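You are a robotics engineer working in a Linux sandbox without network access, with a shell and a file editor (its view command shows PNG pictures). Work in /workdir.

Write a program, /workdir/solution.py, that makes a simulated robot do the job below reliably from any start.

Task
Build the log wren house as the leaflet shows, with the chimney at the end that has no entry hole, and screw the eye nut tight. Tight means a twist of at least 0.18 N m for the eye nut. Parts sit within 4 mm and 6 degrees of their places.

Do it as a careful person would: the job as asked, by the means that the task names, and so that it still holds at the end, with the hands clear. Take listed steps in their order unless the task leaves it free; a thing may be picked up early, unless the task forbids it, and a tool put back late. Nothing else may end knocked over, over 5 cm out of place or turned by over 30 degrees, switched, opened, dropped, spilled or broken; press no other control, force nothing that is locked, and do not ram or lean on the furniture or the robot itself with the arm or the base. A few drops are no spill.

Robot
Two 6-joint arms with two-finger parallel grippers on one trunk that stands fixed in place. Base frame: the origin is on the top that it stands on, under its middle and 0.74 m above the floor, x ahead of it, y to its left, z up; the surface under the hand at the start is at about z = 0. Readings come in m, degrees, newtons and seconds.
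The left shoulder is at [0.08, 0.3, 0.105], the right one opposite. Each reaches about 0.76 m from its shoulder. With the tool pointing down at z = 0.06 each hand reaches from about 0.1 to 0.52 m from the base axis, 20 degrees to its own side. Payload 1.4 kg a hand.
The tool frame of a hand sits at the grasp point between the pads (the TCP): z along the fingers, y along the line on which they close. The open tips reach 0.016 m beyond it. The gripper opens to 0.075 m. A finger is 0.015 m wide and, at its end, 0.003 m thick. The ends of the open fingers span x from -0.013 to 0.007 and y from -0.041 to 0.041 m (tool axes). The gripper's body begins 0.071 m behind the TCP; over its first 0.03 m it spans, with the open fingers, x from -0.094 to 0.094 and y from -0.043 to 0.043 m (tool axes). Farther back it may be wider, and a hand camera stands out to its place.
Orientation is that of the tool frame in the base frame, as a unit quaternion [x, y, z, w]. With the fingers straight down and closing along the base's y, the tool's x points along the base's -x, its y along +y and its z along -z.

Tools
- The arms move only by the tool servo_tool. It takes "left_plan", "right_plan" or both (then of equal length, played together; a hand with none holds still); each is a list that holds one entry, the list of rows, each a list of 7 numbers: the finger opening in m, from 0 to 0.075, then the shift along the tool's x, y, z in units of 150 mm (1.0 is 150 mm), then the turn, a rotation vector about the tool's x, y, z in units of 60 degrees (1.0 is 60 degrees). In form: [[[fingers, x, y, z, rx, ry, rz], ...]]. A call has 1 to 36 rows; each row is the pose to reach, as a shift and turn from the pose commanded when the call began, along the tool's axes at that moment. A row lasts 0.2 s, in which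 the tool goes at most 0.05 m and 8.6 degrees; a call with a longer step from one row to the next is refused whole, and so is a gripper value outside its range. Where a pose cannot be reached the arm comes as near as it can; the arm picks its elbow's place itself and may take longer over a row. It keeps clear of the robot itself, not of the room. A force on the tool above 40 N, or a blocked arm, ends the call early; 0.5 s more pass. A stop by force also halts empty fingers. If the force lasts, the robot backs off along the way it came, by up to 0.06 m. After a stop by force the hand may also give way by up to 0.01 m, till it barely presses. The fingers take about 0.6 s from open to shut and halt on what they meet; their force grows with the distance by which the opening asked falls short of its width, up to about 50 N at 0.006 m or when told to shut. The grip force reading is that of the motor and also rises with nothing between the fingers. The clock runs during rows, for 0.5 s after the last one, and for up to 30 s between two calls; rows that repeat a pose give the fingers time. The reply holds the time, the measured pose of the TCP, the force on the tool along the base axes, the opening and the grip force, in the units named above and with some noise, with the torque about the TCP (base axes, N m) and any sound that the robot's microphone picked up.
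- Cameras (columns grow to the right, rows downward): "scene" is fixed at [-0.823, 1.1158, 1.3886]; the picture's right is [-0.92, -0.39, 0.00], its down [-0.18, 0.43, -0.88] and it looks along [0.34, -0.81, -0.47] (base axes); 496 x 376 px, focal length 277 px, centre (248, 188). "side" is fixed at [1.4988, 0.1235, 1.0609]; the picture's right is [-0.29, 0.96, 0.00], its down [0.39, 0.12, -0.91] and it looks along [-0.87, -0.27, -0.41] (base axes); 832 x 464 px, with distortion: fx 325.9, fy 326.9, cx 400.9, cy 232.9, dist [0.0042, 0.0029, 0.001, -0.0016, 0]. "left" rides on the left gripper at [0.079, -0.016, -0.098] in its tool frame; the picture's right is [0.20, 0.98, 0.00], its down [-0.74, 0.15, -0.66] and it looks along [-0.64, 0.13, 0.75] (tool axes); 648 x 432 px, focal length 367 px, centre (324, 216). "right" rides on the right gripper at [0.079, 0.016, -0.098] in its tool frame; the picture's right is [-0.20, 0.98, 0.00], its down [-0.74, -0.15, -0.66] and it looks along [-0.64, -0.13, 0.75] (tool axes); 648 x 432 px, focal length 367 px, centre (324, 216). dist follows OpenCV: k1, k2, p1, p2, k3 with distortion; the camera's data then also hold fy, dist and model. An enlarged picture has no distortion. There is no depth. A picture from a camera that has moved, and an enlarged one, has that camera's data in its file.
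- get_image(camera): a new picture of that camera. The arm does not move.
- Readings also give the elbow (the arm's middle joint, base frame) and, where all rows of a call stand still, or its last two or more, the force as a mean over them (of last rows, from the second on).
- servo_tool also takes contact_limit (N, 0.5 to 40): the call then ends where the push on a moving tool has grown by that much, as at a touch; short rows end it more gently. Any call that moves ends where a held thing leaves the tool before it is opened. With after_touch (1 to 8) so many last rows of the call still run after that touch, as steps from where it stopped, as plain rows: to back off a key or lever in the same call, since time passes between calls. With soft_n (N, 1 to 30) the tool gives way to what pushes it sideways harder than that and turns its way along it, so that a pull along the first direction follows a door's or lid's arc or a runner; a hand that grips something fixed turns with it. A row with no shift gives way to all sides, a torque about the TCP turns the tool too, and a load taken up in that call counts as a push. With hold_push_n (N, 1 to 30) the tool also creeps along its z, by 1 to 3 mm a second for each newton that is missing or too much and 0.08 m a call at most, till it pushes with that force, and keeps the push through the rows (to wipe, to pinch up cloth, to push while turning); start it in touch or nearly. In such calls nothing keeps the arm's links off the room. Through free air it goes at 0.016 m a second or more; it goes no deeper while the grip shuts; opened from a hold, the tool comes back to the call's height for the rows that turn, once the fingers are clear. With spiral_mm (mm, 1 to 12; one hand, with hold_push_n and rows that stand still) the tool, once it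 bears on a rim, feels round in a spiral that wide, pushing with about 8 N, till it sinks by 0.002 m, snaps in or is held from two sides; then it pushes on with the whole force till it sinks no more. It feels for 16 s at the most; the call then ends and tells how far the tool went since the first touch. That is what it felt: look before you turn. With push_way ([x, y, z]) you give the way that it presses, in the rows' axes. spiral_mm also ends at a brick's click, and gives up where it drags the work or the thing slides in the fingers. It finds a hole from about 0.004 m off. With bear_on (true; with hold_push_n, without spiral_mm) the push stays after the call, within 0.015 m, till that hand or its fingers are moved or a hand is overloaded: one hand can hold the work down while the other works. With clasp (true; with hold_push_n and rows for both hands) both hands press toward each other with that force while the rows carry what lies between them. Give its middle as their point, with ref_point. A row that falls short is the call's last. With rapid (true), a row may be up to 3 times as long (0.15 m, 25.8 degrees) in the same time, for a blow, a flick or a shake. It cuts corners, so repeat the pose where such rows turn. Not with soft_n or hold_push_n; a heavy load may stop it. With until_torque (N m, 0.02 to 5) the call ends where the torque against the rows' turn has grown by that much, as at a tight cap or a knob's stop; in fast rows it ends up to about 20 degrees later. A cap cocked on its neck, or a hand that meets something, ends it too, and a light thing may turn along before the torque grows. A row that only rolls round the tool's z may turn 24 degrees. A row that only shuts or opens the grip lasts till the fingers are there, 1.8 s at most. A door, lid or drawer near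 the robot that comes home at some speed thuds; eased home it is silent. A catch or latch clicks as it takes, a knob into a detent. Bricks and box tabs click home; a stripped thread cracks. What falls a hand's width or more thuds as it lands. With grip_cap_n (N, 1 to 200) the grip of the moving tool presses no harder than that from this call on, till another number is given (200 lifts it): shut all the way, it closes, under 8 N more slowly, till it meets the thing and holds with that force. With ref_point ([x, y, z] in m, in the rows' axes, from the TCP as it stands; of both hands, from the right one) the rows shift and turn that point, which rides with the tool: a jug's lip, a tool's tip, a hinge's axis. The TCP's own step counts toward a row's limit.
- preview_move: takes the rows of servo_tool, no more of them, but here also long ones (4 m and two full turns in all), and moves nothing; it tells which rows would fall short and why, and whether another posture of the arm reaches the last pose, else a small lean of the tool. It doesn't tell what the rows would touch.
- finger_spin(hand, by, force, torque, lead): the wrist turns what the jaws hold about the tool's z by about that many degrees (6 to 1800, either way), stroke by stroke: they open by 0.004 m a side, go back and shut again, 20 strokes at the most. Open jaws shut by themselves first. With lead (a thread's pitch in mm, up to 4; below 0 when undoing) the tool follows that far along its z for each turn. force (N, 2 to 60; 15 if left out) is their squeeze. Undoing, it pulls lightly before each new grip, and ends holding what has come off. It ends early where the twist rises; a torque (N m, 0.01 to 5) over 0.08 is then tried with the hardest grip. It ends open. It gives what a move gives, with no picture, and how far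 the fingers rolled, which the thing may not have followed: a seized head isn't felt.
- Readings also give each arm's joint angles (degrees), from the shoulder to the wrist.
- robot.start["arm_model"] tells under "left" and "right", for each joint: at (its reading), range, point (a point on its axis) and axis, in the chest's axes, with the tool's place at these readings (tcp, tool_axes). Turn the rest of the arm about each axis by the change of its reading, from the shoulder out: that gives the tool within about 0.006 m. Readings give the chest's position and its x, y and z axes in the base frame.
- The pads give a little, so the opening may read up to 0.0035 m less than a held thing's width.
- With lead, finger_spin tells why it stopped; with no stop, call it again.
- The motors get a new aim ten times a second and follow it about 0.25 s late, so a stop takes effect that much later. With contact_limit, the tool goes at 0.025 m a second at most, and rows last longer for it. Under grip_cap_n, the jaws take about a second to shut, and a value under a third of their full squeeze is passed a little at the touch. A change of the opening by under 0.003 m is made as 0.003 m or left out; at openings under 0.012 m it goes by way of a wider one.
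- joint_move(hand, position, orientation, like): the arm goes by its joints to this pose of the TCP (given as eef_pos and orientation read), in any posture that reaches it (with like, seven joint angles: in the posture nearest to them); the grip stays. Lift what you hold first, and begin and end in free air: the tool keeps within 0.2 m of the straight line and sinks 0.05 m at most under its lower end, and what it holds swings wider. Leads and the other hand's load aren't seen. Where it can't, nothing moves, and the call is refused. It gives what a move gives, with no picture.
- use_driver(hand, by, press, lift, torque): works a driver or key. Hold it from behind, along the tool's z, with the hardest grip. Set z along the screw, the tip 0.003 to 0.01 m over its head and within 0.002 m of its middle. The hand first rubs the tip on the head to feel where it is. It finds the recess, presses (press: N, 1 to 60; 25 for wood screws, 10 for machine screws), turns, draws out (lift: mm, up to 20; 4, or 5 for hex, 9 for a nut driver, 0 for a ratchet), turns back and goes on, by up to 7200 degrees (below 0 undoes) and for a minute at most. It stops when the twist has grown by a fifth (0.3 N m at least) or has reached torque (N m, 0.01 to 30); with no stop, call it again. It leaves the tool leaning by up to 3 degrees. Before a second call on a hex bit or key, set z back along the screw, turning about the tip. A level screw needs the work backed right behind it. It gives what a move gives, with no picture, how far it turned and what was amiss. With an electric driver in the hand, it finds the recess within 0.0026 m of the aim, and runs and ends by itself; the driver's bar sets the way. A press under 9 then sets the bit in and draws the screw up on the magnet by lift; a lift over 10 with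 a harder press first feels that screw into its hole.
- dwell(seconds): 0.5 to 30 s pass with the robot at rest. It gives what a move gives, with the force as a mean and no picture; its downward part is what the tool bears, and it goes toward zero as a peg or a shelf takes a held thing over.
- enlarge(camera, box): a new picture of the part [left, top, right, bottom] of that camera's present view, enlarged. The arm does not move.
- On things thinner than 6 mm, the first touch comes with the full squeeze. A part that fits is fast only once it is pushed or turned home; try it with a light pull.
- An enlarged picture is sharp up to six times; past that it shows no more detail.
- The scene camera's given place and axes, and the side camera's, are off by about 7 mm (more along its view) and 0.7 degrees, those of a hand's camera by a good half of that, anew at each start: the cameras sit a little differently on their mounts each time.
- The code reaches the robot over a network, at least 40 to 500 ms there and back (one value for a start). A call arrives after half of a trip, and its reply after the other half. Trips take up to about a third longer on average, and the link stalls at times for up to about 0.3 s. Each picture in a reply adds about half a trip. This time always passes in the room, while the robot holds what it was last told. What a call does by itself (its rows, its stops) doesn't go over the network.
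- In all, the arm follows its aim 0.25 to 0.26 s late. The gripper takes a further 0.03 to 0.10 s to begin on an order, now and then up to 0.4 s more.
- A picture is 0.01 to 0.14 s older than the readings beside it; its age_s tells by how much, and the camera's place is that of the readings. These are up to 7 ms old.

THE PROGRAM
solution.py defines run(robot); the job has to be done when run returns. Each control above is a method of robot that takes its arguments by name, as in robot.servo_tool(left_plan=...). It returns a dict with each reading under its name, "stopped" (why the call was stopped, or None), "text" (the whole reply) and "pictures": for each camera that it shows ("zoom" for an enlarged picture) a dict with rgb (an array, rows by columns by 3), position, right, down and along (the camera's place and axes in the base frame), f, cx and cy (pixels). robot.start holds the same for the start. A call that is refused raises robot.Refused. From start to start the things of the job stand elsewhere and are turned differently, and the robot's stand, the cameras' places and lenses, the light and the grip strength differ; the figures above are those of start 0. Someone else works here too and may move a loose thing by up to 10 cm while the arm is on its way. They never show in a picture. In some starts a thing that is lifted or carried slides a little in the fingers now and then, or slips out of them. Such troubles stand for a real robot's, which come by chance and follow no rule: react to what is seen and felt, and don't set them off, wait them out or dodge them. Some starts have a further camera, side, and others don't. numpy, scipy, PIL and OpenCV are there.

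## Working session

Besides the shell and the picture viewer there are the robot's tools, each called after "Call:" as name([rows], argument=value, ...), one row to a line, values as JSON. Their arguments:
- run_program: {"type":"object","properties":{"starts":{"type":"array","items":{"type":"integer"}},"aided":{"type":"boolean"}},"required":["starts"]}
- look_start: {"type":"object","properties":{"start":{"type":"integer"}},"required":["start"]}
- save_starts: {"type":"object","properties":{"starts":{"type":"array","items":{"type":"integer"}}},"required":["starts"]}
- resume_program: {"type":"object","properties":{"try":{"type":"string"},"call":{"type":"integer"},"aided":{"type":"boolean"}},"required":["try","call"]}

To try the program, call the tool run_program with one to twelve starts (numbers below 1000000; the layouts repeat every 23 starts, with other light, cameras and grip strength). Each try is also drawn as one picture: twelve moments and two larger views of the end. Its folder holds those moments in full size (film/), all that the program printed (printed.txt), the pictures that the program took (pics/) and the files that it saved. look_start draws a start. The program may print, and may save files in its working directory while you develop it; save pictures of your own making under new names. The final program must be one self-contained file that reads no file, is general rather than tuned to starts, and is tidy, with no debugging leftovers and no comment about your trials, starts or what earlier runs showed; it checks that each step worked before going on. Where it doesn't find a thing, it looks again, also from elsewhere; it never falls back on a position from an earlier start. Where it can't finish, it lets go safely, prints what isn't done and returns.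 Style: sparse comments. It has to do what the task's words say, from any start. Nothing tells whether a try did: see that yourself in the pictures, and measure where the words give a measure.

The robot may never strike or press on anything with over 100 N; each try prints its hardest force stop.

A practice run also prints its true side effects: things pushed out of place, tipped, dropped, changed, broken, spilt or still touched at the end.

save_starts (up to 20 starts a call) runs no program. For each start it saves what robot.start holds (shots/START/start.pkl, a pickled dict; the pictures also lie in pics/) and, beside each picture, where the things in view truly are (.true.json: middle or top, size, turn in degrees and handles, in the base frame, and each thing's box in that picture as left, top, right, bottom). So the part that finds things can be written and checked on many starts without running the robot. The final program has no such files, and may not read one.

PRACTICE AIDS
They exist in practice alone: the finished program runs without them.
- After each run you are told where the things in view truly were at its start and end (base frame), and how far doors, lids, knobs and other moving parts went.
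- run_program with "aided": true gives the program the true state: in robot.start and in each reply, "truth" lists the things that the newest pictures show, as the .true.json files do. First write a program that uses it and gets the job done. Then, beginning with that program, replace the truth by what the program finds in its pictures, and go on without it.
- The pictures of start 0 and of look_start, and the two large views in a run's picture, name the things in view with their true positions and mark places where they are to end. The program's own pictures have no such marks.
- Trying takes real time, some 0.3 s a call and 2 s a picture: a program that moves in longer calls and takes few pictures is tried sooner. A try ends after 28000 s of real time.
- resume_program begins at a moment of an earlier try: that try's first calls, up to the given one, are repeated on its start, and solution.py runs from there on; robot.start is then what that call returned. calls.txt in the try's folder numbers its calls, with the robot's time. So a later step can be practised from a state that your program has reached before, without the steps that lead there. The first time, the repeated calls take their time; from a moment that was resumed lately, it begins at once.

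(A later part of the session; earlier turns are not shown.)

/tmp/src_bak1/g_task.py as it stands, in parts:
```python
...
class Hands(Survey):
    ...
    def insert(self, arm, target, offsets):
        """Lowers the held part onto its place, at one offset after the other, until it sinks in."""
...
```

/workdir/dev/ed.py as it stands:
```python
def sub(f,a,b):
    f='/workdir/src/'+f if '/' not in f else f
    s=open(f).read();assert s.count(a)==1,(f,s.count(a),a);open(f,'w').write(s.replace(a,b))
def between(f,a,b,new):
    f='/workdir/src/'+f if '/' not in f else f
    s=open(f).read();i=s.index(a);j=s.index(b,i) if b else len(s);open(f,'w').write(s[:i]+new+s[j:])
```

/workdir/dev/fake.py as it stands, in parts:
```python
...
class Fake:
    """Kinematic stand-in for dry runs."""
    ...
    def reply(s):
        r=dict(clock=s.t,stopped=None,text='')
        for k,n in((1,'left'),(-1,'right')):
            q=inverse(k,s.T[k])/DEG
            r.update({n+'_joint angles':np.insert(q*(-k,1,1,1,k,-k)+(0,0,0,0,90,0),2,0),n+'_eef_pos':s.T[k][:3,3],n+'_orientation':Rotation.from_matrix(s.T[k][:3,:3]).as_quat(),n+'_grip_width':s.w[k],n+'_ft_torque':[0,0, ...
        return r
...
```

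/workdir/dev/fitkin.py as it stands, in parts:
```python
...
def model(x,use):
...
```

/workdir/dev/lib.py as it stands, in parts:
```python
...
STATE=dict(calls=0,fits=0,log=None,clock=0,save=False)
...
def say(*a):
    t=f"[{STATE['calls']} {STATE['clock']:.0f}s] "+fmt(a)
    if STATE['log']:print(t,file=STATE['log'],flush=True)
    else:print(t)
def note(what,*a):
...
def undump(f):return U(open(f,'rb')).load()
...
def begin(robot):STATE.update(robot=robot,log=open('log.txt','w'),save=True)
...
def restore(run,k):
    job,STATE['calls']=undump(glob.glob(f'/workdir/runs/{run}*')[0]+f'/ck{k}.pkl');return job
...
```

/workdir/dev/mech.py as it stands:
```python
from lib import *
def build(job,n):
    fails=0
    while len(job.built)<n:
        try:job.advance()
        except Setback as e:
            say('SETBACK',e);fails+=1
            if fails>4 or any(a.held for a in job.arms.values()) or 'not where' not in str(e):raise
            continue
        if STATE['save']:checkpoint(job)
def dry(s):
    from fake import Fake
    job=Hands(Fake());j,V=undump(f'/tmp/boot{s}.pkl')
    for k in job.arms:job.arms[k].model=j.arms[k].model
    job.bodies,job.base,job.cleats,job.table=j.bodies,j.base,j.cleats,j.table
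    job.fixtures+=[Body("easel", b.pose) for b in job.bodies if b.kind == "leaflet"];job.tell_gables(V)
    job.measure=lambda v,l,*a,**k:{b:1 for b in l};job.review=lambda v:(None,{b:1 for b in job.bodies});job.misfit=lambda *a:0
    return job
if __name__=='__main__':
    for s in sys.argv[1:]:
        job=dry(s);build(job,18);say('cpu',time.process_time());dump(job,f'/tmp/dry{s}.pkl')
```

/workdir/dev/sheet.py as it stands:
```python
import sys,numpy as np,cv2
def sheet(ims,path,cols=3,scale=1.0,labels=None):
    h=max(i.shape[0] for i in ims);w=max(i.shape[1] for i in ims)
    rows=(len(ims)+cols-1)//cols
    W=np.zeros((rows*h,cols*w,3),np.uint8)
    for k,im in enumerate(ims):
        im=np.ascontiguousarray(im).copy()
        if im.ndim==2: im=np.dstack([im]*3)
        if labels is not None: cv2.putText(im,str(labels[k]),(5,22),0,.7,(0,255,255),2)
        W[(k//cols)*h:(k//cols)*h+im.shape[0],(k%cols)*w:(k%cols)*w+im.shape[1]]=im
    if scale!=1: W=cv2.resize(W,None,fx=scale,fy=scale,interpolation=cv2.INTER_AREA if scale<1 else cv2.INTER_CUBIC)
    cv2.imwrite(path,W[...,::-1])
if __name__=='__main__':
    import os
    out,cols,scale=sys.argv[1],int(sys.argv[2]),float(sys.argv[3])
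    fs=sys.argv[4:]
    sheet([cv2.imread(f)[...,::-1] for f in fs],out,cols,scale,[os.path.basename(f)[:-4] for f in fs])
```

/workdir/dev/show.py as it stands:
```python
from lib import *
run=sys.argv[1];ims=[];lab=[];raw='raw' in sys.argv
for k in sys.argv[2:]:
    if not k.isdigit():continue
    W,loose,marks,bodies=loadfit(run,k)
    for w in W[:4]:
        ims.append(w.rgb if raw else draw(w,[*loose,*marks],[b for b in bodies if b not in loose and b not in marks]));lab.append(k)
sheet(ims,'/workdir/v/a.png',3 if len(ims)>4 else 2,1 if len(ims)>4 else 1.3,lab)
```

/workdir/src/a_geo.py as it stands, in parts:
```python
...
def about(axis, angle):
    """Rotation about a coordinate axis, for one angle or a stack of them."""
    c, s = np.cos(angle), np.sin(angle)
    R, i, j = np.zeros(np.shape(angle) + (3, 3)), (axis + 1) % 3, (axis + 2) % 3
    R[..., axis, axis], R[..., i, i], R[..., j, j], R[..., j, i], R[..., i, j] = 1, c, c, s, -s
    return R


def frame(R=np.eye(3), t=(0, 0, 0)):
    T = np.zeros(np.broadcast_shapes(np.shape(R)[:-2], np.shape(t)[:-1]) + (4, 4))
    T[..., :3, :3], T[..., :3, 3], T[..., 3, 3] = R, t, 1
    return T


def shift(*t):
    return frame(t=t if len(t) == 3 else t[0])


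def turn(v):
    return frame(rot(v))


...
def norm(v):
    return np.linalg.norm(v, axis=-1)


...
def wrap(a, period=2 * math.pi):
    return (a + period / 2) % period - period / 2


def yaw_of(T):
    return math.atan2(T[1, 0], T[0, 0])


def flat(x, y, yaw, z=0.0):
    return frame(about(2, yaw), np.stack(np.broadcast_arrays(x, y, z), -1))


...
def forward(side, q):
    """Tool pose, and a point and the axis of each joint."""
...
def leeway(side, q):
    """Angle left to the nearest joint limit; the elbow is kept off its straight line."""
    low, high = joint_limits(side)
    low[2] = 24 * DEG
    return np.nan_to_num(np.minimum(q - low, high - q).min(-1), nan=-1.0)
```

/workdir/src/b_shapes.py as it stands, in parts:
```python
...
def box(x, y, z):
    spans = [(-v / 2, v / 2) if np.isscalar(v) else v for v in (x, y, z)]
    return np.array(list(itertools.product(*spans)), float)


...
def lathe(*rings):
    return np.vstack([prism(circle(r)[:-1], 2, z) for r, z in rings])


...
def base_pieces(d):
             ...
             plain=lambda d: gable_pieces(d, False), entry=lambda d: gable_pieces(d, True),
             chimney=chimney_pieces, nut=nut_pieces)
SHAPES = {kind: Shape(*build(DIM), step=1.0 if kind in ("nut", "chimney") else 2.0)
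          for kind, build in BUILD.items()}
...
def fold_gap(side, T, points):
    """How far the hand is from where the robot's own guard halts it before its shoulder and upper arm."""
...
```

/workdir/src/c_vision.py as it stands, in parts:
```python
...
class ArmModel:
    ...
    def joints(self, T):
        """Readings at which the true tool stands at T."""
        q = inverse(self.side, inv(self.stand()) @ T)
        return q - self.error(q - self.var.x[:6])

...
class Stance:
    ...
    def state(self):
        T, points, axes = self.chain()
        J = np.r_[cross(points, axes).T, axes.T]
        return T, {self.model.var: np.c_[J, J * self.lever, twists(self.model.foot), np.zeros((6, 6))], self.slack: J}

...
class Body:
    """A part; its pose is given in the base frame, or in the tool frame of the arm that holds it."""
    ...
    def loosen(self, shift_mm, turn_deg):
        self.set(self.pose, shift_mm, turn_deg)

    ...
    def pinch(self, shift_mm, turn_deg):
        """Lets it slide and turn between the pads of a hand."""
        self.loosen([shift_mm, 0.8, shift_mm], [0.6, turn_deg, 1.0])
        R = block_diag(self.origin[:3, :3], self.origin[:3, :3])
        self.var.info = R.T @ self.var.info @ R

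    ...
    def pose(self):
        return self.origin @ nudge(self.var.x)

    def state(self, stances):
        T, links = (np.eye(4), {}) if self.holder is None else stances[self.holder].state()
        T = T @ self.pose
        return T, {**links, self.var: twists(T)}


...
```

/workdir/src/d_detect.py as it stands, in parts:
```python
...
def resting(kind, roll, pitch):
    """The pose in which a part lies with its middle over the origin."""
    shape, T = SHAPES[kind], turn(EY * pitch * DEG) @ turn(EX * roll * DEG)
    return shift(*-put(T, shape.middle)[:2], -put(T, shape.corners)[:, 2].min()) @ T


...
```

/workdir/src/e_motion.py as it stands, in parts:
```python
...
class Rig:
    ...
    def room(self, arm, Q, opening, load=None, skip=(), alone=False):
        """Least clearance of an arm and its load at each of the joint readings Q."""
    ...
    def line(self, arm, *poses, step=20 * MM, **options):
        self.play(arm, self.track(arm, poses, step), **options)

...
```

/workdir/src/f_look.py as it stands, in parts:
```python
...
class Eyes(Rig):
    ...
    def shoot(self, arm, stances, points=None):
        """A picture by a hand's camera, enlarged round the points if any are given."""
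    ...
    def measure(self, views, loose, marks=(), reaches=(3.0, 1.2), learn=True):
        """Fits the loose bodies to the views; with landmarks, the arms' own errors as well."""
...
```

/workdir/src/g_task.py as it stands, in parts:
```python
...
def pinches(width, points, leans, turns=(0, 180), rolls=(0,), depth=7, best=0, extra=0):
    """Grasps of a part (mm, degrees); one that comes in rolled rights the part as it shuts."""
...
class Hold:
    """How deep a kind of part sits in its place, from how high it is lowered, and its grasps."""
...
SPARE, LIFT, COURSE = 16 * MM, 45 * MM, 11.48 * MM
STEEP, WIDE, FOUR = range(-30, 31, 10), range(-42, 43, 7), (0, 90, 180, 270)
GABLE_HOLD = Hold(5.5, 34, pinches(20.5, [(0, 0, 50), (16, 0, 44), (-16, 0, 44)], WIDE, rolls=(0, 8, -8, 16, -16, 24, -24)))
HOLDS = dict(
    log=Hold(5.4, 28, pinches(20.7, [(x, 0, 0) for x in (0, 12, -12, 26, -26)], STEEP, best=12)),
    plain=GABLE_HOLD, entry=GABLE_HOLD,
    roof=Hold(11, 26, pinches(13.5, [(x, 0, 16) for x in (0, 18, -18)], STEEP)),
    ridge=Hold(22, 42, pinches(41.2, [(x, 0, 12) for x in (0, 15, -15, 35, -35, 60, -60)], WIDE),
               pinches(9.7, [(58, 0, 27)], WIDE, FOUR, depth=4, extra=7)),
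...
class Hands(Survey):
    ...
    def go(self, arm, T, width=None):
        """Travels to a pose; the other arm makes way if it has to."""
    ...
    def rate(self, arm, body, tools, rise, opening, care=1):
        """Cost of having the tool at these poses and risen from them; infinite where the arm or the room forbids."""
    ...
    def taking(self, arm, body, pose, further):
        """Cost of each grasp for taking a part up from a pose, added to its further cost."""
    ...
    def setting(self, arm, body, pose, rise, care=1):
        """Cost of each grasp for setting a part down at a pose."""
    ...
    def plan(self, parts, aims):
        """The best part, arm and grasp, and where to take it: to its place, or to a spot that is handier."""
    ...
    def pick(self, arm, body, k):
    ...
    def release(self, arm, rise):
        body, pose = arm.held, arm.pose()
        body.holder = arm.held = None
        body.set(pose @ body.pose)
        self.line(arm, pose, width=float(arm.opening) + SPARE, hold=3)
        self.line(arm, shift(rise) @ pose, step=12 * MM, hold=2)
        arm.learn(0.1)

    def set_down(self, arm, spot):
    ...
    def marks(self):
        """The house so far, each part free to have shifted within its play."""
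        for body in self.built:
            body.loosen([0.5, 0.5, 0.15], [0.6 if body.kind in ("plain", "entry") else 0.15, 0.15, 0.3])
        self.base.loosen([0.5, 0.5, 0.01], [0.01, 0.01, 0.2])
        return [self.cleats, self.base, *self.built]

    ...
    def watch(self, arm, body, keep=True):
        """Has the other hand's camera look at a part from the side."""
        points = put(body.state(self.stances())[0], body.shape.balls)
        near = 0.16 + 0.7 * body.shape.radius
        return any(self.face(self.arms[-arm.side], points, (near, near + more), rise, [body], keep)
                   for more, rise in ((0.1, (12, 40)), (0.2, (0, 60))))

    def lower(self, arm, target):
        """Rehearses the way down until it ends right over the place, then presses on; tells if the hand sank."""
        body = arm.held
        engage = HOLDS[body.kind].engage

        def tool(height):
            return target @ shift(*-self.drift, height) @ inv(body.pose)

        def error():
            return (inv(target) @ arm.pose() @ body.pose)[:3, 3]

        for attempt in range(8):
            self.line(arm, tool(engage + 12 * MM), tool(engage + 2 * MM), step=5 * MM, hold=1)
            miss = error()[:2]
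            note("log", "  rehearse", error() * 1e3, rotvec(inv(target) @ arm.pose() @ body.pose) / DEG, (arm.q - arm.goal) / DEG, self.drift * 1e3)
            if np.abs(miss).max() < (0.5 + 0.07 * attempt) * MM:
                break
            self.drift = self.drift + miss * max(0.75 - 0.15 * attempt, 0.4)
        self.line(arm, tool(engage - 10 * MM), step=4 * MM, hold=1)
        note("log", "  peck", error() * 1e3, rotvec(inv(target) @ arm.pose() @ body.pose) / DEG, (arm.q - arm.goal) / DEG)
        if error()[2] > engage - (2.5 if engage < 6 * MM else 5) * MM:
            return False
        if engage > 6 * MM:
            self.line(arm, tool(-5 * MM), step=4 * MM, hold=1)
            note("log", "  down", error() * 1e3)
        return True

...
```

View /workdir/runs/028_start2/film.png

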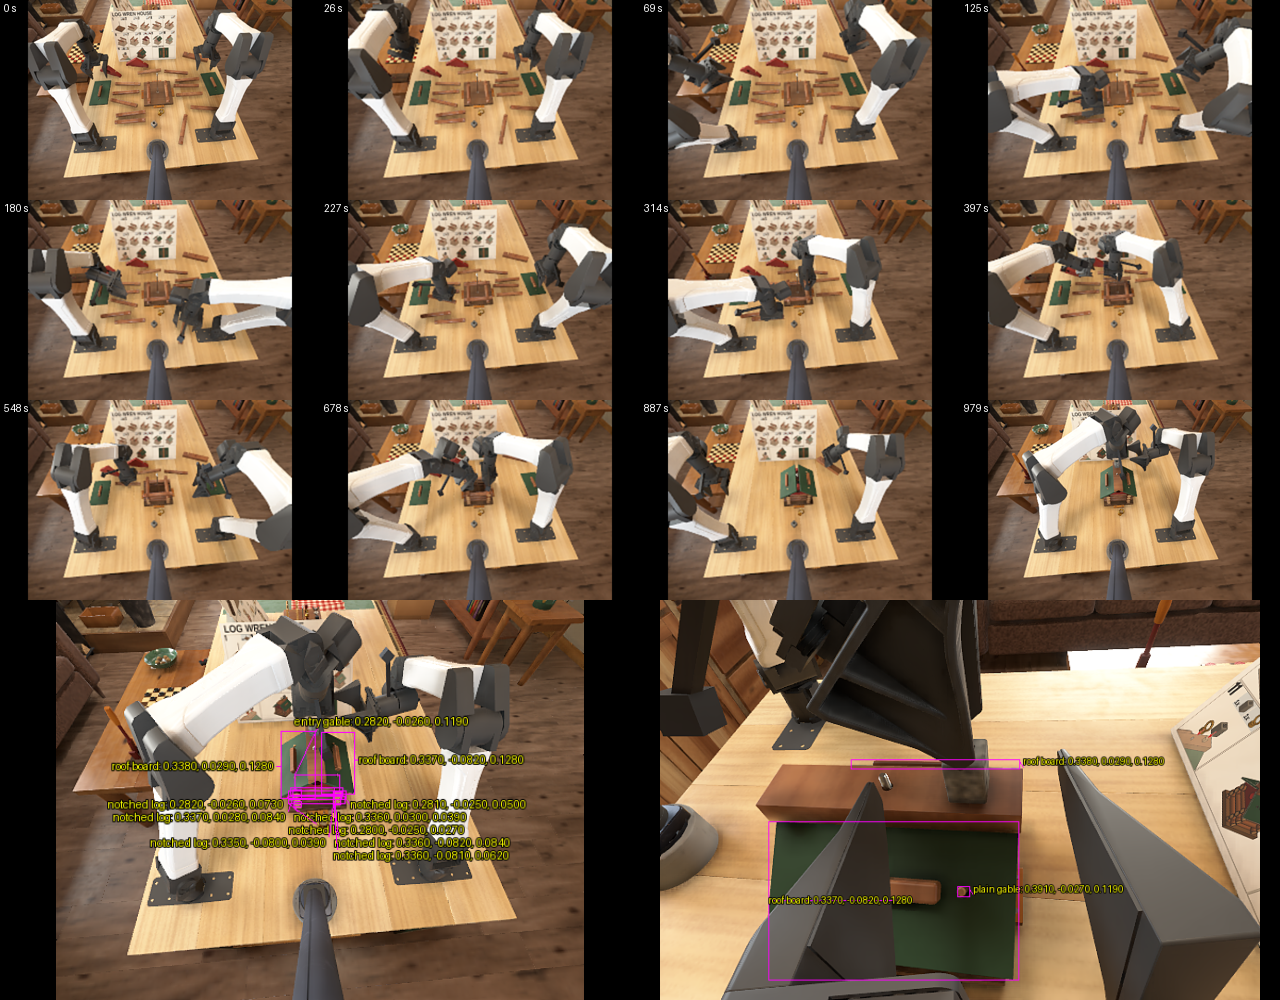

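```bash
cd /workdir; cat > /tmp/t.py <<'E'
import sys;sys.path.insert(0,'/workdir/dev')
from lib import *
from fake import Fake
STATE['robot']=Fake()
job=restore('028_start2',612)
nut=[b for b in job.bodies if b.kind=='nut'][0];print(nut.pose)
hold=HOLDS['nut'];top=job.base.pose@shift(0,0,.177)
yaws=np.arange(0,360,10)
for arm in job.arms.values():
    tk=job.taking(arm,nut,nut.pose,0)
    C=np.array([job.setting(arm,nut,top@flat(0,0,y*DEG),25*MM*EZ) for y in yaws])
    for k in range(len(tk)):
        G=hold.grasps[k]
        print(arm.name,k,'lean %.0f'%(math.acos(-G[2,2])/DEG),'xz %.1f'%G[2,0],'take %.1f'%tk[k],''.join('.' if c==np.inf else str(min(9,int(c))) for c in C[:,k]))
E
python /tmp/t.py; python dev/show.py 028 608 612
```

```text
[[ 0.56  0.21  0.8   0.19]
 [ 0.83 -0.14 -0.54 -0.02]
 [-0.    0.97 -0.25  0.01]
 [ 0.    0.    0.    1.  ]]
left 0 lean 58 xz 0.8 take inf ....................................
left 1 lean 64 xz 0.9 take inf ....................................
left 2 lean 70 xz 0.9 take inf ....................................
left 3 lean 76 xz 1.0 take inf ....................................
left 4 lean 82 xz 1.0 take inf ....................................
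left 5 lean 88 xz 1.0 take inf ....................................
left 6 lean 94 xz 1.0 take inf ....................................
left 7 lean 100 xz 1.0 take inf ....................................
left 8 lean 106 xz 1.0 take inf ....................................
left 9 lean 58 xz -0.8 take inf ...............10000000000000.......
left 10 lean 64 xz -0.9 take inf ...............10000000000000.......
left 11 lean 70 xz -0.9 take inf ...............10000000000000.......
left 12 lean 76 xz -1.0 take inf ................0000000000000.......
left 13 lean 82 xz -1.0 take inf ................000001.000000.......
left 14 lean 88 xz -1.0 take inf ................211.....00001.......
left 15 lean 94 xz -1.0 take inf ....................................
left 16 lean 100 xz -1.0 take inf ....................................
left 17 lean 106 xz -1.0 take inf ....................................
left 18 lean 58 xz 0.8 take inf ....................................
left 19 lean 64 xz 0.9 take inf ....................................
left 20 lean 70 xz 0.9 take inf ....................................
left 21 lean 76 xz 1.0 take inf ....................................
left 22 lean 82 xz 1.0 take inf ....................................
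left 23 lean 88 xz 1.0 take inf ....................................
left 24 lean 94 xz 1.0 take inf ....................................
left 25 lean 100 xz 1.0 take inf ....................................
left 26 lean 106 xz 1.0 take inf ....................................
left 27 lean 58 xz -0.8 take inf 00000000000......................100
left 28 lean 64 xz -0.9 take inf 00000000000......................100
left 29 lean 70 xz -0.9 take inf 00000000000......................100
left 30 lean 76 xz -1.0 take inf 00000000000.......................00
left 31 lean 82 xz -1.0 take inf 0001.000000.......................00
left 32 lean 88 xz -1.0 take inf 1.....00001.......................21
left 33 lean 94 xz -1.0 take inf ....................................
left 34 lean 100 xz -1.0 take inf ....................................
left 35 lean 106 xz -1.0 take inf ....................................
right 0 lean 58 xz 0.8 take inf ....................................
right 1 lean 64 xz 0.9 take inf ....................................
right 2 lean 70 xz 0.9 take inf ....................................
right 3 lean 76 xz 1.0 take inf ....................................
right 4 lean 82 xz 1.0 take inf ....................................
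right 5 lean 88 xz 1.0 take inf ....................................
right 6 lean 94 xz 1.0 take inf ....................................
right 7 lean 100 xz 1.0 take inf ....................................
right 8 lean 106 xz 1.0 take inf ....................................
right 9 lean 58 xz -0.8 take inf 111......................11111111111
right 10 lean 64 xz -0.9 take inf 011......................11111100000
right 11 lean 70 xz -0.9 take inf 001......................11100000000
right 12 lean 76 xz -1.0 take inf 000......................10000000000
right 13 lean 82 xz -1.0 take inf 001......................100000...00
right 14 lean 88 xz -1.0 take inf ..........................10000.....
right 15 lean 94 xz -1.0 take inf ....................................
right 16 lean 100 xz -1.0 take inf ....................................
right 17 lean 106 xz -1.0 take inf ....................................
right 18 lean 58 xz 0.8 take inf ....................................
right 19 lean 64 xz 0.9 take inf ....................................
right 20 lean 70 xz 0.9 take inf ....................................
right 21 lean 76 xz 1.0 take inf ....................................
right 22 lean 82 xz 1.0 take inf ....................................
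right 23 lean 88 xz 1.0 take inf ....................................
right 24 lean 94 xz 1.0 take inf ....................................
right 25 lean 100 xz 1.0 take inf ....................................
right 26 lean 106 xz 1.0 take inf ....................................
right 27 lean 58 xz -0.8 take inf .......11111111111111...............
right 28 lean 64 xz -0.9 take inf .......11111100000011...............
right 29 lean 70 xz -0.9 take inf .......11100000000001...............
right 30 lean 76 xz -1.0 take inf .......10000000000000...............
right 31 lean 82 xz -1.0 take inf .......100000...00001...............
right 32 lean 88 xz -1.0 take inf ........10000.......................
right 33 lean 94 xz -1.0 take inf ....................................
right 34 lean 100 xz -1.0 take inf ....................................
right 35 lean 106 xz -1.0 take inf ....................................
```

View /workdir/v/a.png

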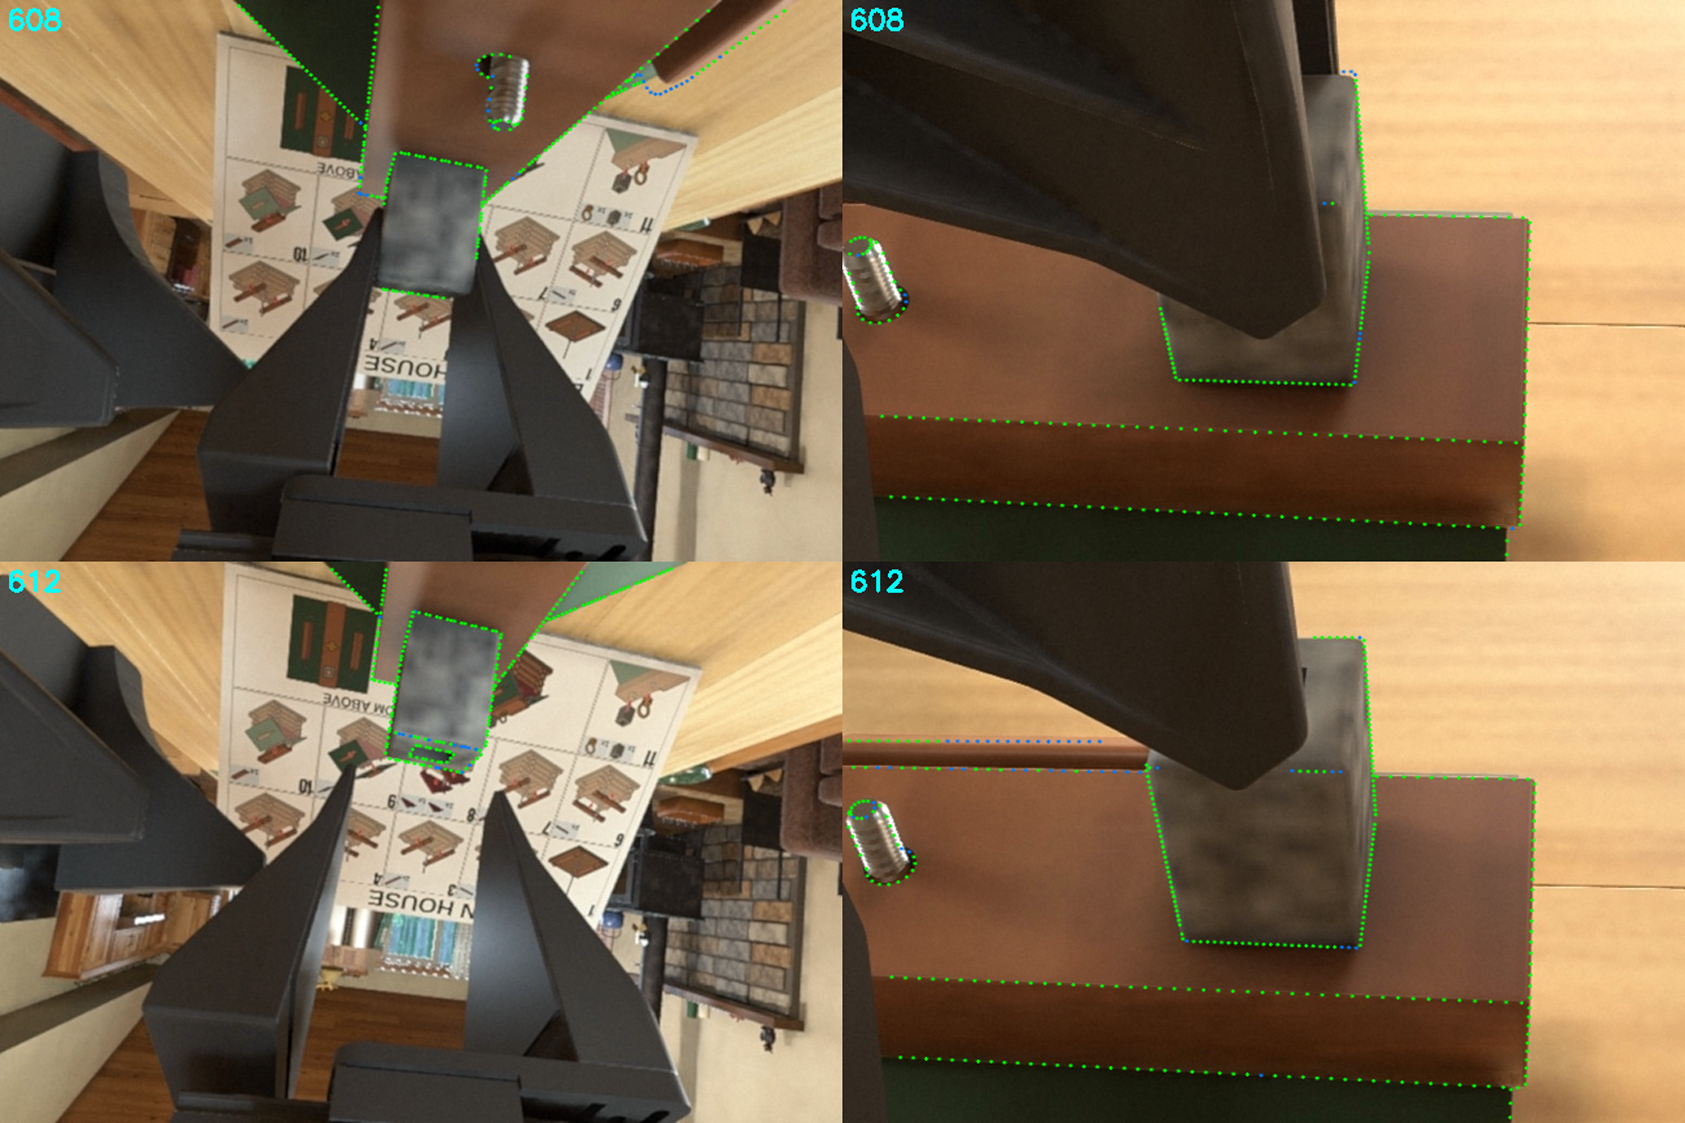

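```bash
cd /workdir; cat > /tmp/t.py <<'E'
import sys;sys.path.insert(0,'/workdir/dev')
from lib import *
from fake import Fake
STATE['robot']=Fake()
job=restore('028_start2',612)
nut=[b for b in job.bodies if b.kind=='nut'][0];print(nut.pose[:3,3]*1e3)
hold=HOLDS['nut']
for arm in job.arms.values():
    for k in range(len(hold.costs)):
        G=hold.grasps[k];T=nut.pose@G
        Q=arm.model.joints(np.array([T,shift(0,0,.045)@T]))
        lw=leeway(arm.side,Q)/DEG
        if lw[0]>-15:
            print(arm.name,k,'lean %.0f'%(math.acos(-G[2,2])/DEG),'xz %.1f'%G[2,0],T[:3,2],lw,Q[0]/DEG,job.room(arm,Q,.037,skip=[nut],alone=True)*1e3,fold_gap(arm.side,*forward(arm.side,Q)[:2])*1e3)
for s in (0,2,4,7,10,13):
    j,V=undump(f'/tmp/boot{s}.pkl')
    for b in j.bodies:
        if b.kind in('nut','chimney'):print(s,b.kind,b.pose[:3,3]*1e3,b.pose[:3,2],j.base.pose[:2,3])
E
python /tmp/t.py
```

```text
[185.35 -23.15  12.34]
left 29 lean 70 xz -0.9 [-0.47  0.31 -0.83] [ -8.73 -17.96] [-60.94  60.68  51.39  96.73 -14.99 -20.63] [-40.29 -34.95] [167.9  170.46]
left 30 lean 76 xz -1.0 [-0.39  0.26 -0.88] [-0.74 -9.8 ] [-61.66  53.88  60.26  88.74 -13.03 -22.69] [-39.14 -29.04] [166.15 167.02]
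left 31 lean 82 xz -1.0 [-0.32  0.21 -0.92] [ 6.73 -2.33] [-62.49  47.61  68.21  81.27 -10.86 -24.67] [-34.78 -24.11] [165.88 165.01]
left 32 lean 88 xz -1.0 [-0.23  0.16 -0.96] [13.86  4.73] [-63.46  41.71  75.57  74.14  -8.46 -26.55] [-30.95 -23.29] [167.07 164.42]
left 33 lean 94 xz -1.0 [-0.15  0.1  -0.98] [20.72 11.5 ] [-64.57  36.12  82.51  67.28  -5.83 -28.34] [-28.49 -17.7 ] [169.67 165.25]
left 34 lean 100 xz -1.0 [-0.06  0.04 -1.  ] [27.41 18.06] [-65.82  30.82  89.13  60.59  -2.95 -30.03] [-22.94 -19.72] [173.66 167.48]
left 35 lean 106 xz -1.0 [ 0.02 -0.02 -1.  ] [34.  24.5] [-67.23  25.78  95.48  54.     0.19 -31.6 ] [-17.58 -15.93] [179.06 171.2 ]
right 0 lean 58 xz 0.8 [-0.6   0.4  -0.69] [14.   13.88] [  47.14   16.95  115.     58.39   44.71 -104.  ] [-42.09 -17.96] [139.37 144.25]
right 1 lean 64 xz 0.9 [-0.54  0.36 -0.76] [19.25 19.14] [ 50.21  14.37 115.82  55.69  39.22 -98.75] [-45.85 -19.33] [142.32 148.71]
right 2 lean 70 xz 0.9 [-0.47  0.31 -0.83] [23.86 23.75] [ 53.47  12.47 116.24  53.8   33.47 -94.14] [-34.94 -15.79] [145.49 152.06]
right 3 lean 76 xz 1.0 [-0.39  0.26 -0.88] [27.99 25.14] [ 56.88  11.25 116.31  52.58  27.52 -90.01] [-26.96  -6.21] [148.01 154.31]
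right 4 lean 82 xz 1.0 [-0.32  0.21 -0.92] [31.78 25.8 ] [ 60.39  10.68 116.07  51.93  21.46 -86.22] [-21.88  -5.08] [149.37 155.46]
right 5 lean 88 xz 1.0 [-0.23  0.16 -0.96] [35.31 25.98] [ 63.92  10.74 115.54  51.78  15.34 -82.69] [-21.05   2.08] [149.6  155.55]
right 6 lean 94 xz 1.0 [-0.15  0.1  -0.98] [35.94 25.75] [ 67.41  11.4  114.75  52.06   9.24 -79.34] [-20.84  10.28] [148.76 154.66]
right 7 lean 100 xz 1.0 [-0.06  0.04 -1.  ] [35.26 25.15] [ 70.8   12.64 113.73  52.74   3.24 -76.1 ] [-15.8   14.24] [147.4  153.55]
right 8 lean 106 xz 1.0 [ 0.02 -0.02 -1.  ] [34.2  24.19] [ 74.03  14.41 112.47  53.8   -2.58 -72.91] [-12.06  16.2 ] [146.84 152.64]
right 27 lean 58 xz -0.8 [-0.6   0.4  -0.69] [31.13 21.93] [ 36.27  30.79 113.13  56.87  41.82  61.27] [-46.2  -44.56] [136.19 134.57]
right 28 lean 64 xz -0.9 [-0.54  0.36 -0.76] [33.39 23.86] [ 37.96  26.71 114.59  54.61  36.94  65.65] [-40.3  -36.88] [135.98 136.96]
right 29 lean 70 xz -0.9 [-0.47  0.31 -0.83] [34.99 25.21] [ 39.96  23.03 115.7   53.01  31.84  69.66] [-43.66 -35.99] [136.18 139.49]
right 30 lean 76 xz -1.0 [-0.39  0.26 -0.88] [36.05 26.08] [ 42.26  19.78 116.49  51.95  26.51  73.4 ] [-42.52 -33.13] [137.06 142.29]
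right 31 lean 82 xz -1.0 [-0.32  0.21 -0.92] [36.63 26.53] [ 44.86  17.01 116.97  51.37  20.98  76.96] [-42.79 -25.14] [138.82 145.42]
right 32 lean 88 xz -1.0 [-0.23  0.16 -0.96] [36.79 26.61] [ 47.73  14.73 117.16  51.21  15.28  80.4 ] [-45.96 -22.76] [141.58 148.79]
right 33 lean 94 xz -1.0 [-0.15  0.1  -0.98] [34.21 26.34] [ 50.84  12.99 117.08  51.44   9.43  83.79] [-39.58 -18.42] [144.73 151.53]
right 34 lean 100 xz -1.0 [-0.06  0.04 -1.  ] [30.82 25.72] [ 54.14  11.82 116.72  52.05   3.47  87.18] [-31.66 -19.92] [146.96 153.37]
right 35 lean 106 xz -1.0 [ 0.02 -0.02 -1.  ] [27.37 24.73] [ 57.57  11.24 116.09  53.05  -2.54  90.63] [-26.37 -14.75] [148.17 154.25]
0 chimney [137.71 -40.06   0.1 ] [ 0. -0.  1.] [ 0.34 -0.03]
0 nut [ 178.45 -209.28   12.42] [ 0.83  0.49 -0.24] [ 0.34 -0.03]
2 chimney [133.59   8.76   0.11] [ 0. -0.  1.] [ 0.34 -0.02]
2 nut [187.82 -22.55  12.5 ] [ 0.81 -0.54 -0.23] [ 0.34 -0.02]
4 chimney [181.67  53.85  -0.03] [-0. -0.  1.] [ 0.34 -0.02]
4 nut [142.39   4.22  12.47] [ 0.71 -0.67 -0.23] [ 0.34 -0.02]
7 chimney [142.55 -57.11   0.09] [0. 0. 1.] [ 0.34 -0.02]
7 nut [210.67  30.85  12.36] [-0.2  -0.95 -0.24] [ 0.34 -0.02]
10 chimney [205.88  24.98   0.11] [0. 0. 1.] [ 0.34 -0.02]
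10 nut [172.1  -95.97  12.48] [ 0.88 -0.42 -0.23] [ 0.34 -0.02]
13 chimney [198.83  16.29   0.02] [ 0. -0.  1.] [0.34 0.02]
13 nut [132.38  37.96  12.46] [-0.72 -0.65 -0.23] [0.34 0.02]
```

```bash
cd /workdir; cat > /tmp/e.py <<'E'
import sys;sys.path.insert(0,'/workdir/dev')
from ed import *
between('g_task.py','def pinches(','class Hold:','''def pinches(width, points, leans, turns=(0, 180), rolls=(0,), sides=(0,), depth=7, best=0, extra=0):
    """Grasps of a part (mm, degrees) from some of its sides; one that comes in rolled rights the part as it shuts."""
    for point, side, yaw, lean, roll in itertools.product(points, sides, turns, leans, rolls):
        G = flat(0, 0, yaw * DEG) @ frame(DOWN @ about(1, lean * DEG)) @ shift(-MM, 0, (depth - 14) * MM)
        at = shift(np.array(point) * MM) @ turn(EX * side * DEG)
        cost = extra + abs(lean) / 30 + abs(point[0] * -math.cos(yaw * DEG) - best) / 30 + abs(roll) / 5
        opening = min(width * MM + SPARE + abs(roll) * 0.7 * MM, OPEN)
        yield at @ G, at @ turn(EX * roll * DEG) @ G, cost, width * MM, opening


''')
between('g_task.py','    nut=Hold(','class Hands','''    nut=Hold(3, 25, pinches(21, [(0, 0, 5)], range(-32, 19, 7), (90, 270), sides=(0,), depth=5)))


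''')
E
cat > /tmp/t.py <<'E'
import sys;sys.path.insert(0,'/workdir/dev')
from lib import *
from fake import Fake
STATE['robot']=Fake()
job=restore('028_start2',612)
nut=[b for b in job.bodies if b.kind=='nut'][0]
def pin(width, points, leans, turns=(0, 180), rolls=(0,), sides=(0,), depth=7, best=0, extra=0):
    for point, side, yaw, lean, roll in itertools.product(points, sides, turns, leans, rolls):
        G = flat(0, 0, yaw * DEG) @ frame(DOWN @ about(1, lean * DEG)) @ shift(-MM, 0, (depth - 14) * MM)
        at = shift(np.array(point) * MM) @ turn(EX * side * DEG)
        cost = extra + abs(lean) / 30 + abs(point[0] * -math.cos(yaw * DEG) - best) / 30 + abs(roll) / 5
        opening = min(width * MM + SPARE + abs(roll) * 0.7 * MM, OPEN)
        yield at @ G, at @ turn(EX * roll * DEG) @ G, cost, width * MM, opening
H=dict(collar=Hold(3,25,pin(21,[(0,0,4.5)],range(-42,43,7),(90,270),sides=(-90,),depth=5)),
 ring=Hold(3,25,pin(33,[(0,0,26.45)],range(-42,43,14),(60,90,120,240,270,300),sides=(-90,),depth=2.5)),
 long=Hold(3,25,pin(43,[(0,0,21.5)],range(-42,43,7),sides=(-90,),depth=1.0)),
 long2=Hold(3,25,pin(43,[(0,0,21.5)],range(-42,43,7),sides=(-100,),depth=4.5)))
rng=np.random.default_rng(1)
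print(nut.pose[:3,1])
P=[nut.pose]+[flat(rng.uniform(.12,.215),rng.uniform(-.15,.1),rng.uniform(0,7))@resting('nut',103,0) for i in range(60)]
R=[]
for T in P:
    r=[]
    for n,h in H.items():
        HOLDS['nut']=h
        r.append(min(job.taking(a,nut,T,0).min() for a in job.arms.values()))
    R.append(r);m=put(T,SHAPES['nut'].middle)
    if len(R)==1 or not np.isfinite(r[0]):print(m[:2]*1e3,T[:2,2],np.array(r))
print(np.isfinite(R).mean(0),np.isfinite(R).any(1).mean())
E
python /tmp/t.py
```

```text
[ 0.21 -0.14  0.97]
[202.62 -34.8 ] [ 0.8  -0.54] [2.49  inf  inf  inf]
[210.12 -72.04] [0.17 0.96] [inf inf inf inf]
[211.36  31.2 ] [-0.59  0.78] [inf inf inf inf]
[ 194.77 -102.1 ] [-0.6  -0.77] [inf inf inf inf]
[ 198.97 -134.32] [-0.47 -0.85] [ inf 3.16  inf  inf]
[0.93 0.87 0.   0.  ] 0.9508196721311475
```

```bash
cd /workdir; cat > /tmp/e.py <<'E'
import sys;sys.path.insert(0,'/workdir/dev')
from ed import *
between('g_task.py','def pinches(','class Hold:','''def pinches(width, points, leans, turns=(0, 180), rolls=(0,), sides=(0,), depth=7, best=0, extra=0):
    """Grasps of a part (mm, degrees) from some of its sides; one that comes in rolled rights the part as it shuts."""
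    for point, side, yaw, lean, roll in itertools.product(points, sides, turns, leans, rolls):
        G = flat(0, 0, yaw * DEG) @ frame(DOWN @ about(1, lean * DEG)) @ shift(-MM, 0, (depth - 14) * MM)
        at = shift(np.array(point) * MM) @ turn(EX * side * DEG)
        cost = extra + abs(wrap(lean, 90) if abs(lean) > 45 else lean) / 30 + abs(roll) / 5
        cost += abs(point[0] * -math.cos(yaw * DEG) - best) / 30
        opening = min(width * MM + SPARE + abs(roll) * 0.7 * MM, OPEN)
        yield at @ G, at @ turn(EX * roll * DEG) @ G, cost, width * MM, opening


''')
between('g_task.py','    nut=Hold(','class Hands','''    nut=Hold(3, 25, pinches(21, [(0, 0, 4.5)], LEVEL, (90, 270), depth=5),
             pinches(21, [(0, 0, 4.5)], LEVEL, (60, 75, 105, 120, 240, 255, 285, 300), depth=5, extra=2),
             pinches(33, [(0, 0, 26.45)], WIDE[::2], (60, 90, 120, 240, 270, 300), sides=(90, -90), depth=2.5, extra=4)))


''')
sub('g_task.py','GABLE_HOLD = Hold(','LEVEL = [s * 90 + lean for s in (1, -1) for lean in WIDE]\nGABLE_HOLD = Hold(')
E
python /tmp/e.py
cat > /tmp/t.py <<'E'
import sys;sys.path.insert(0,'/workdir/dev')
from lib import *
from fake import Fake
STATE['robot']=Fake()
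job=restore('028_start2',612)
nut=[b for b in job.bodies if b.kind=='nut'][0]
rng=np.random.default_rng(1)
P=[nut.pose]+[flat(rng.uniform(.12,.225),rng.uniform(-.15,.1),rng.uniform(0,7))@resting('nut',103,0) for i in range(100)]
R=[]
for T in P:
    r=np.min([job.taking(a,nut,T,0) for a in job.arms.values()],axis=0)
    r=[r[:52].min(),r[52:260].min(),r[260:].min()]
    R.append(r);m=put(T,SHAPES['nut'].middle)
    if len(R)==1 or not np.isfinite(r[0]):print(m[:2]*1e3,T[:2,2],np.array(r))
print(np.isfinite(R).mean(0),np.isfinite(R).any(1).mean(),time.process_time())
E
python /tmp/t.py
```

```text
[202.62 -34.8 ] [ 0.8  -0.54] [2.49  inf  inf]
[219.61 -72.04] [0.17 0.96] [inf inf inf]
[206.91 -47.7 ] [-0.63  0.74] [ inf  inf 6.45]
[220.97  31.2 ] [-0.59  0.78] [inf inf inf]
[ 202.65 -102.1 ] [-0.6  -0.77] [inf inf inf]
[210.43  69.13] [-0.16  0.96] [ inf  inf 6.56]
[213.95 -44.32] [-0.81  0.54] [inf inf inf]
[211.07   8.03] [-0.56 -0.8 ] [ inf  inf 5.88]
[222.03  43.67] [-0.66 -0.72] [ inf  inf 5.89]
[224.9  -84.46] [-0.32 -0.92] [inf inf inf]
[0.91 0.   0.8 ] 0.9504950495049505 15.710341573
```

```bash
cd /workdir; cat > /tmp/e.py <<'E'
import sys;sys.path.insert(0,'/workdir/dev')
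from ed import *
sub('g_task.py','''             pinches(21, [(0, 0, 4.5)], LEVEL, (60, 75, 105, 120, 240, 255, 285, 300), depth=5, extra=2),
''','')
sub('b_shapes.py','''             chimney=chimney_pieces, nut=nut_pieces)''','''             chimney=chimney_pieces, nut=nut_pieces,
             rodless=lambda d: ([p for k, p in enumerate(base_pieces(d)[0]) if k != 1], []),
             stud=lambda d: ([lathe((d["rod_r"], -14), (d["rod_r"], -1.5), (d["rod_r"] - 1, 0))], []))''')
sub('b_shapes.py','kind in ("nut", "chimney")','kind in ("nut", "chimney", "stud")')
E
python /tmp/e.py
cat > dev/nut1.py <<'E'
from mech import *
def status(job,arm,body,tag,top):
    T=inv(top)@arm.pose()@body.pose;r=STATE['reply']
    say('NUT',tag,T[:3,3]*1e3,'axis',T[:2,2]/DEG,'yaw',yaw_of(T)/DEG,'F',np.array(r[arm.name+'_ft_force']),'M',np.array(r[arm.name+'_ft_torque']),'w',arm.opening*1e3,(arm.q-arm.goal)/DEG)
def look(job,arm,body,top,touching=True):
    other,stances=job.arms[-arm.side],job.stances(.35 if touching else .1)
    pts=put(top,box(45,45,(-15,65))*MM)
    views=[job.shoot(arm,stances,pts),job.shoot(other,stances,pts)]
    body.pinch(2,3) if body.holder else body.loosen(2,4)
    job.stud.loosen([.7,.7,.3],.01)
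    sc=job.measure(views,[body,job.stud],job.marks(),(4,2.2,1.2),learn=not touching)
    T=inv(job.stud.pose)@body.state(stances)[0]
    say('NUT seen',T[:3,3]*1e3,'axis',T[:2,2]/DEG,'yaw',yaw_of(T)/DEG,'stud',job.stud.pose[:3,3]*1e3)
def prepare(job):
    job.base.shape=SHAPES['rodless'];job.stud=Body('stud',job.base.pose@shift(0,0,.18));job.bodies.append(job.stud)
    nut=[b for b in job.bodies if b.kind=='nut'][0]
    cap=lambda yaw:job.stud.pose@flat(0,0,yaw,-3*MM)
    while True:
        body,arm,k,goal=job.plan([nut],[partial(cap,y*DEG) for y in range(0,360,20)])
        note('plan',job,body,arm,k,goal)
        job.pick(arm,body,k)
        if callable(goal):break
        job.set_down(arm,goal)
    yaws=np.arange(720,0,-5)*DEG
    ok=np.isfinite(job.rate(arm,nut,np.array([cap(y) for y in yaws])@inv(nut.pose),25*MM*EZ,.03))
    runs=np.array([np.argmin(np.r_[ok[i:],False]) for i in range(len(ok))]);i=runs.argmax()
    say('run',runs[i]*5,yaws[i]/DEG)
    return arm,nut,yaws[i+1],(runs[i]-3)*5*DEG
def experiment(job):
    arm,nut,y0,sweep=prepare(job)
    at=lambda yaw,z:job.stud.pose@flat(0,0,yaw,z*MM)@shift(0,0,0)@inv(nut.pose)
    job.go(arm,at(y0,22));job.watch(arm,nut)
    look(job,arm,nut,job.stud.pose,False);look(job,arm,nut,job.stud.pose,False)
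    checkpoint(job)
    d=np.zeros(3)
    for i in range(5):
        job.line(arm,shift(-d)@at(y0,14),shift(-d)@at(y0,4),step=5*MM,hold=1);status(job,arm,nut,'rehearse',job.stud.pose)
        e=(arm.pose()@nut.pose)[:3,3]-job.stud.pose[:3,3];e[2]=0
        if norm(e)<.6*MM:break
        d+=.5*e
    look(job,arm,nut,job.stud.pose)
    for z in (0,-3,-6):
        job.line(arm,shift(-d)@at(y0,z),step=3*MM,hold=1);status(job,arm,nut,f'down{z}',job.stud.pose)
    look(job,arm,nut,job.stud.pose)
    for f in (1/3,2/3,1):
        job.line(arm,*[shift(-d)@at(y0-t*sweep,-6) for t in (f-1/6,f)],step=8*MM,hold=1);status(job,arm,nut,f'turn{f:.2f}',job.stud.pose)
    job.watch(arm,nut)
    look(job,arm,nut,job.stud.pose)
    for z in (-1,3,7):
        job.line(arm,shift(-d)@at(y0-sweep,z),step=3*MM,hold=1);status(job,arm,nut,f'pull{z}',job.stud.pose)
    look(job,arm,nut,job.stud.pose)
    job.line(arm,shift(-d)@at(y0-sweep,-3),step=3*MM,hold=1);status(job,arm,nut,f'back',job.stud.pose)
    job.release(arm,-20*MM*arm.pose()[:3,2])
    look(job,arm,nut,job.stud.pose,False)
    checkpoint(job)
if __name__=='__main__':
    from fake import Fake
    STATE['robot']=F=Fake();job=restore('028_start2',612)
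    for a in job.arms.values():F.T[a.side]=forward(a.side,a.aim)[0]
    job.measure=lambda v,l,*a,**k:{b:1 for b in l};job.review=lambda v:(None,{b:1 for b in job.bodies})
    checkpoint=lambda j:0
    F0=F.reply
    F.reply=lambda:{**F0(),'left_ft_force':[0,0,0],'right_ft_force':[0,0,0]}
    experiment(job)
E
python dev/nut1.py | cut -c1-200;cat > solution.py <<'E'
import sys;sys.path.insert(0,'/workdir/dev')
from nut1 import *
def run(robot):
    begin(robot)
    try:
        job=restore('028_start2',612);experiment(job)
    except Exception: say(traceback.format_exc())
E
```

```text
[612 0s] cost 5.81
[612 0s] DETOUR 18 nut [ 0.19 -0.02  0.01] right [ 0.    6.8  -1.48] lean 125.00 roll 0.00 [ 350.15 -294.88   12.5 ] [ 22.37   6.06 130.52  41.52 -23.45 -97.  ]
[619 19s] grip nut 20.00 [-1.08  1.71 -0.25]
[626 36s] cost 1.64
[626 36s] PLAN 18 nut [ 0.35 -0.29  0.01] right [0.   8.81 6.59] lean 83.00 roll 0.00 [333.61 -23.39 177.  ] [ 56.39 -21.08 146.26 -27.24 -27.11   3.6 ]
[634 51s] grip nut 20.00 [-0.65 -2.17 -0.29]
[636 53s] run 60 485.00
[646 77s] NUT seen [ 0.58 -1.95 19.49] axis [0.05 0.84] yaw 119.61 stud [333.61 -23.39 180.  ]
[648 77s] NUT seen [ 0.58 -1.95 19.49] axis [0.05 0.84] yaw 119.61 stud [333.61 -23.39 180.  ]
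[649 80s] NUT rehearse [-0.84  2.2   4.31] axis [ 0.2  -0.65] yaw 120.49 F [0 0 0] M [0 0 0] w 20.00 [-0.    0.09  0.05 -0.37  0.56  0.51]
[650 82s] NUT rehearse [-0.42  1.1   4.31] axis [ 0.2  -0.65] yaw 120.49 F [0 0 0] M [0 0 0] w 20.00 [-0.    0.09  0.05 -0.37  0.56  0.51]
[651 85s] NUT rehearse [-0.21  0.55  4.31] axis [ 0.2  -0.65] yaw 120.49 F [0 0 0] M [0 0 0] w 20.00 [-0.    0.09  0.05 -0.37  0.56  0.51]
[653 85s] NUT seen [-0.21  0.55  4.31] axis [ 0.2  -0.65] yaw 120.49 stud [333.61 -23.39 180.  ]
[654 86s] NUT down0 [-0.22  0.54  0.32] axis [ 0.2  -0.65] yaw 120.49 F [0 0 0] M [0 0 0] w 20.00 [-0.    0.09  0.05 -0.37  0.56  0.51]
[655 88s] NUT down-3 [-0.22  0.53 -2.68] axis [ 0.2  -0.65] yaw 120.49 F [0 0 0] M [0 0 0] w 20.00 [-0.    0.09  0.05 -0.37  0.56  0.51]
[656 90s] NUT down-6 [-0.22  0.53 -5.68] axis [ 0.2  -0.65] yaw 120.49 F [0 0 0] M [0 0 0] w 20.00 [-0.    0.09  0.05 -0.37  0.56  0.51]
[658 90s] NUT seen [-0.22  0.53 -5.68] axis [ 0.2  -0.65] yaw 120.49 stud [333.61 -23.39 180.  ]
[659 92s] NUT turn0.33 [ 0.85 -2.54 -6.86] axis [ 0.21 -0.14] yaw 104.53 F [0 0 0] M [0 0 0] w 20.00 [-0.    0.09 -0.09  0.35 -0.4   0.51]
[660 94s] NUT turn0.67 [ 0.72 -2.59 -6.39] axis [ 0.   -0.13] yaw 89.55 F [0 0 0] M [0 0 0] w 20.00 [-0.    0.09 -0.09  0.35 -0.4   0.51]
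[661 96s] NUT turn1.00 [ 0.81 -2.42 -5.43] axis [-0.32 -0.04] yaw 74.71 F [0 0 0] M [0 0 0] w 20.00 [-0.    0.09 -0.09  0.35 -0.4   0.51]
[663 96s] NUT seen [ 0.81 -2.42 -5.43] axis [-0.32 -0.04] yaw 74.71 stud [333.61 -23.39 180.  ]
[664 98s] NUT pull-1 [ 0.7  -2.68  0.86] axis [-0.4  -0.25] yaw 74.71 F [0 0 0] M [0 0 0] w 20.00 [-0.   -0.13 -0.09  0.35 -0.4   0.51]
[665 100s] NUT pull3 [ 0.69 -2.7   4.86] axis [-0.4  -0.25] yaw 74.71 F [0 0 0] M [0 0 0] w 20.00 [-0.   -0.13 -0.09  0.35 -0.4   0.51]
[666 101s] NUT pull7 [ 0.5  -3.44  8.89] axis [-0.17  0.59] yaw 74.82 F [0 0 0] M [0 0 0] w 20.00 [-0.   -0.13 -0.09  0.35 -0.4  -0.37]
[668 101s] NUT seen [ 0.5  -3.44  8.89] axis [-0.17  0.59] yaw 74.82 stud [333.61 -23.39 180.  ]
[669 103s] NUT back [ 1.04 -2.01 -2.44] axis [-0.3   0.26] yaw 74.82 F [0 0 0] M [0 0 0] w 20.00 [-0.    0.09  0.05 -0.37 -0.4  -0.37]
[673 107s] NUT seen [ 1.04 -2.01 -2.44] axis [-0.3   0.26] yaw 74.82 stud [333.61 -23.39 180.  ]
```

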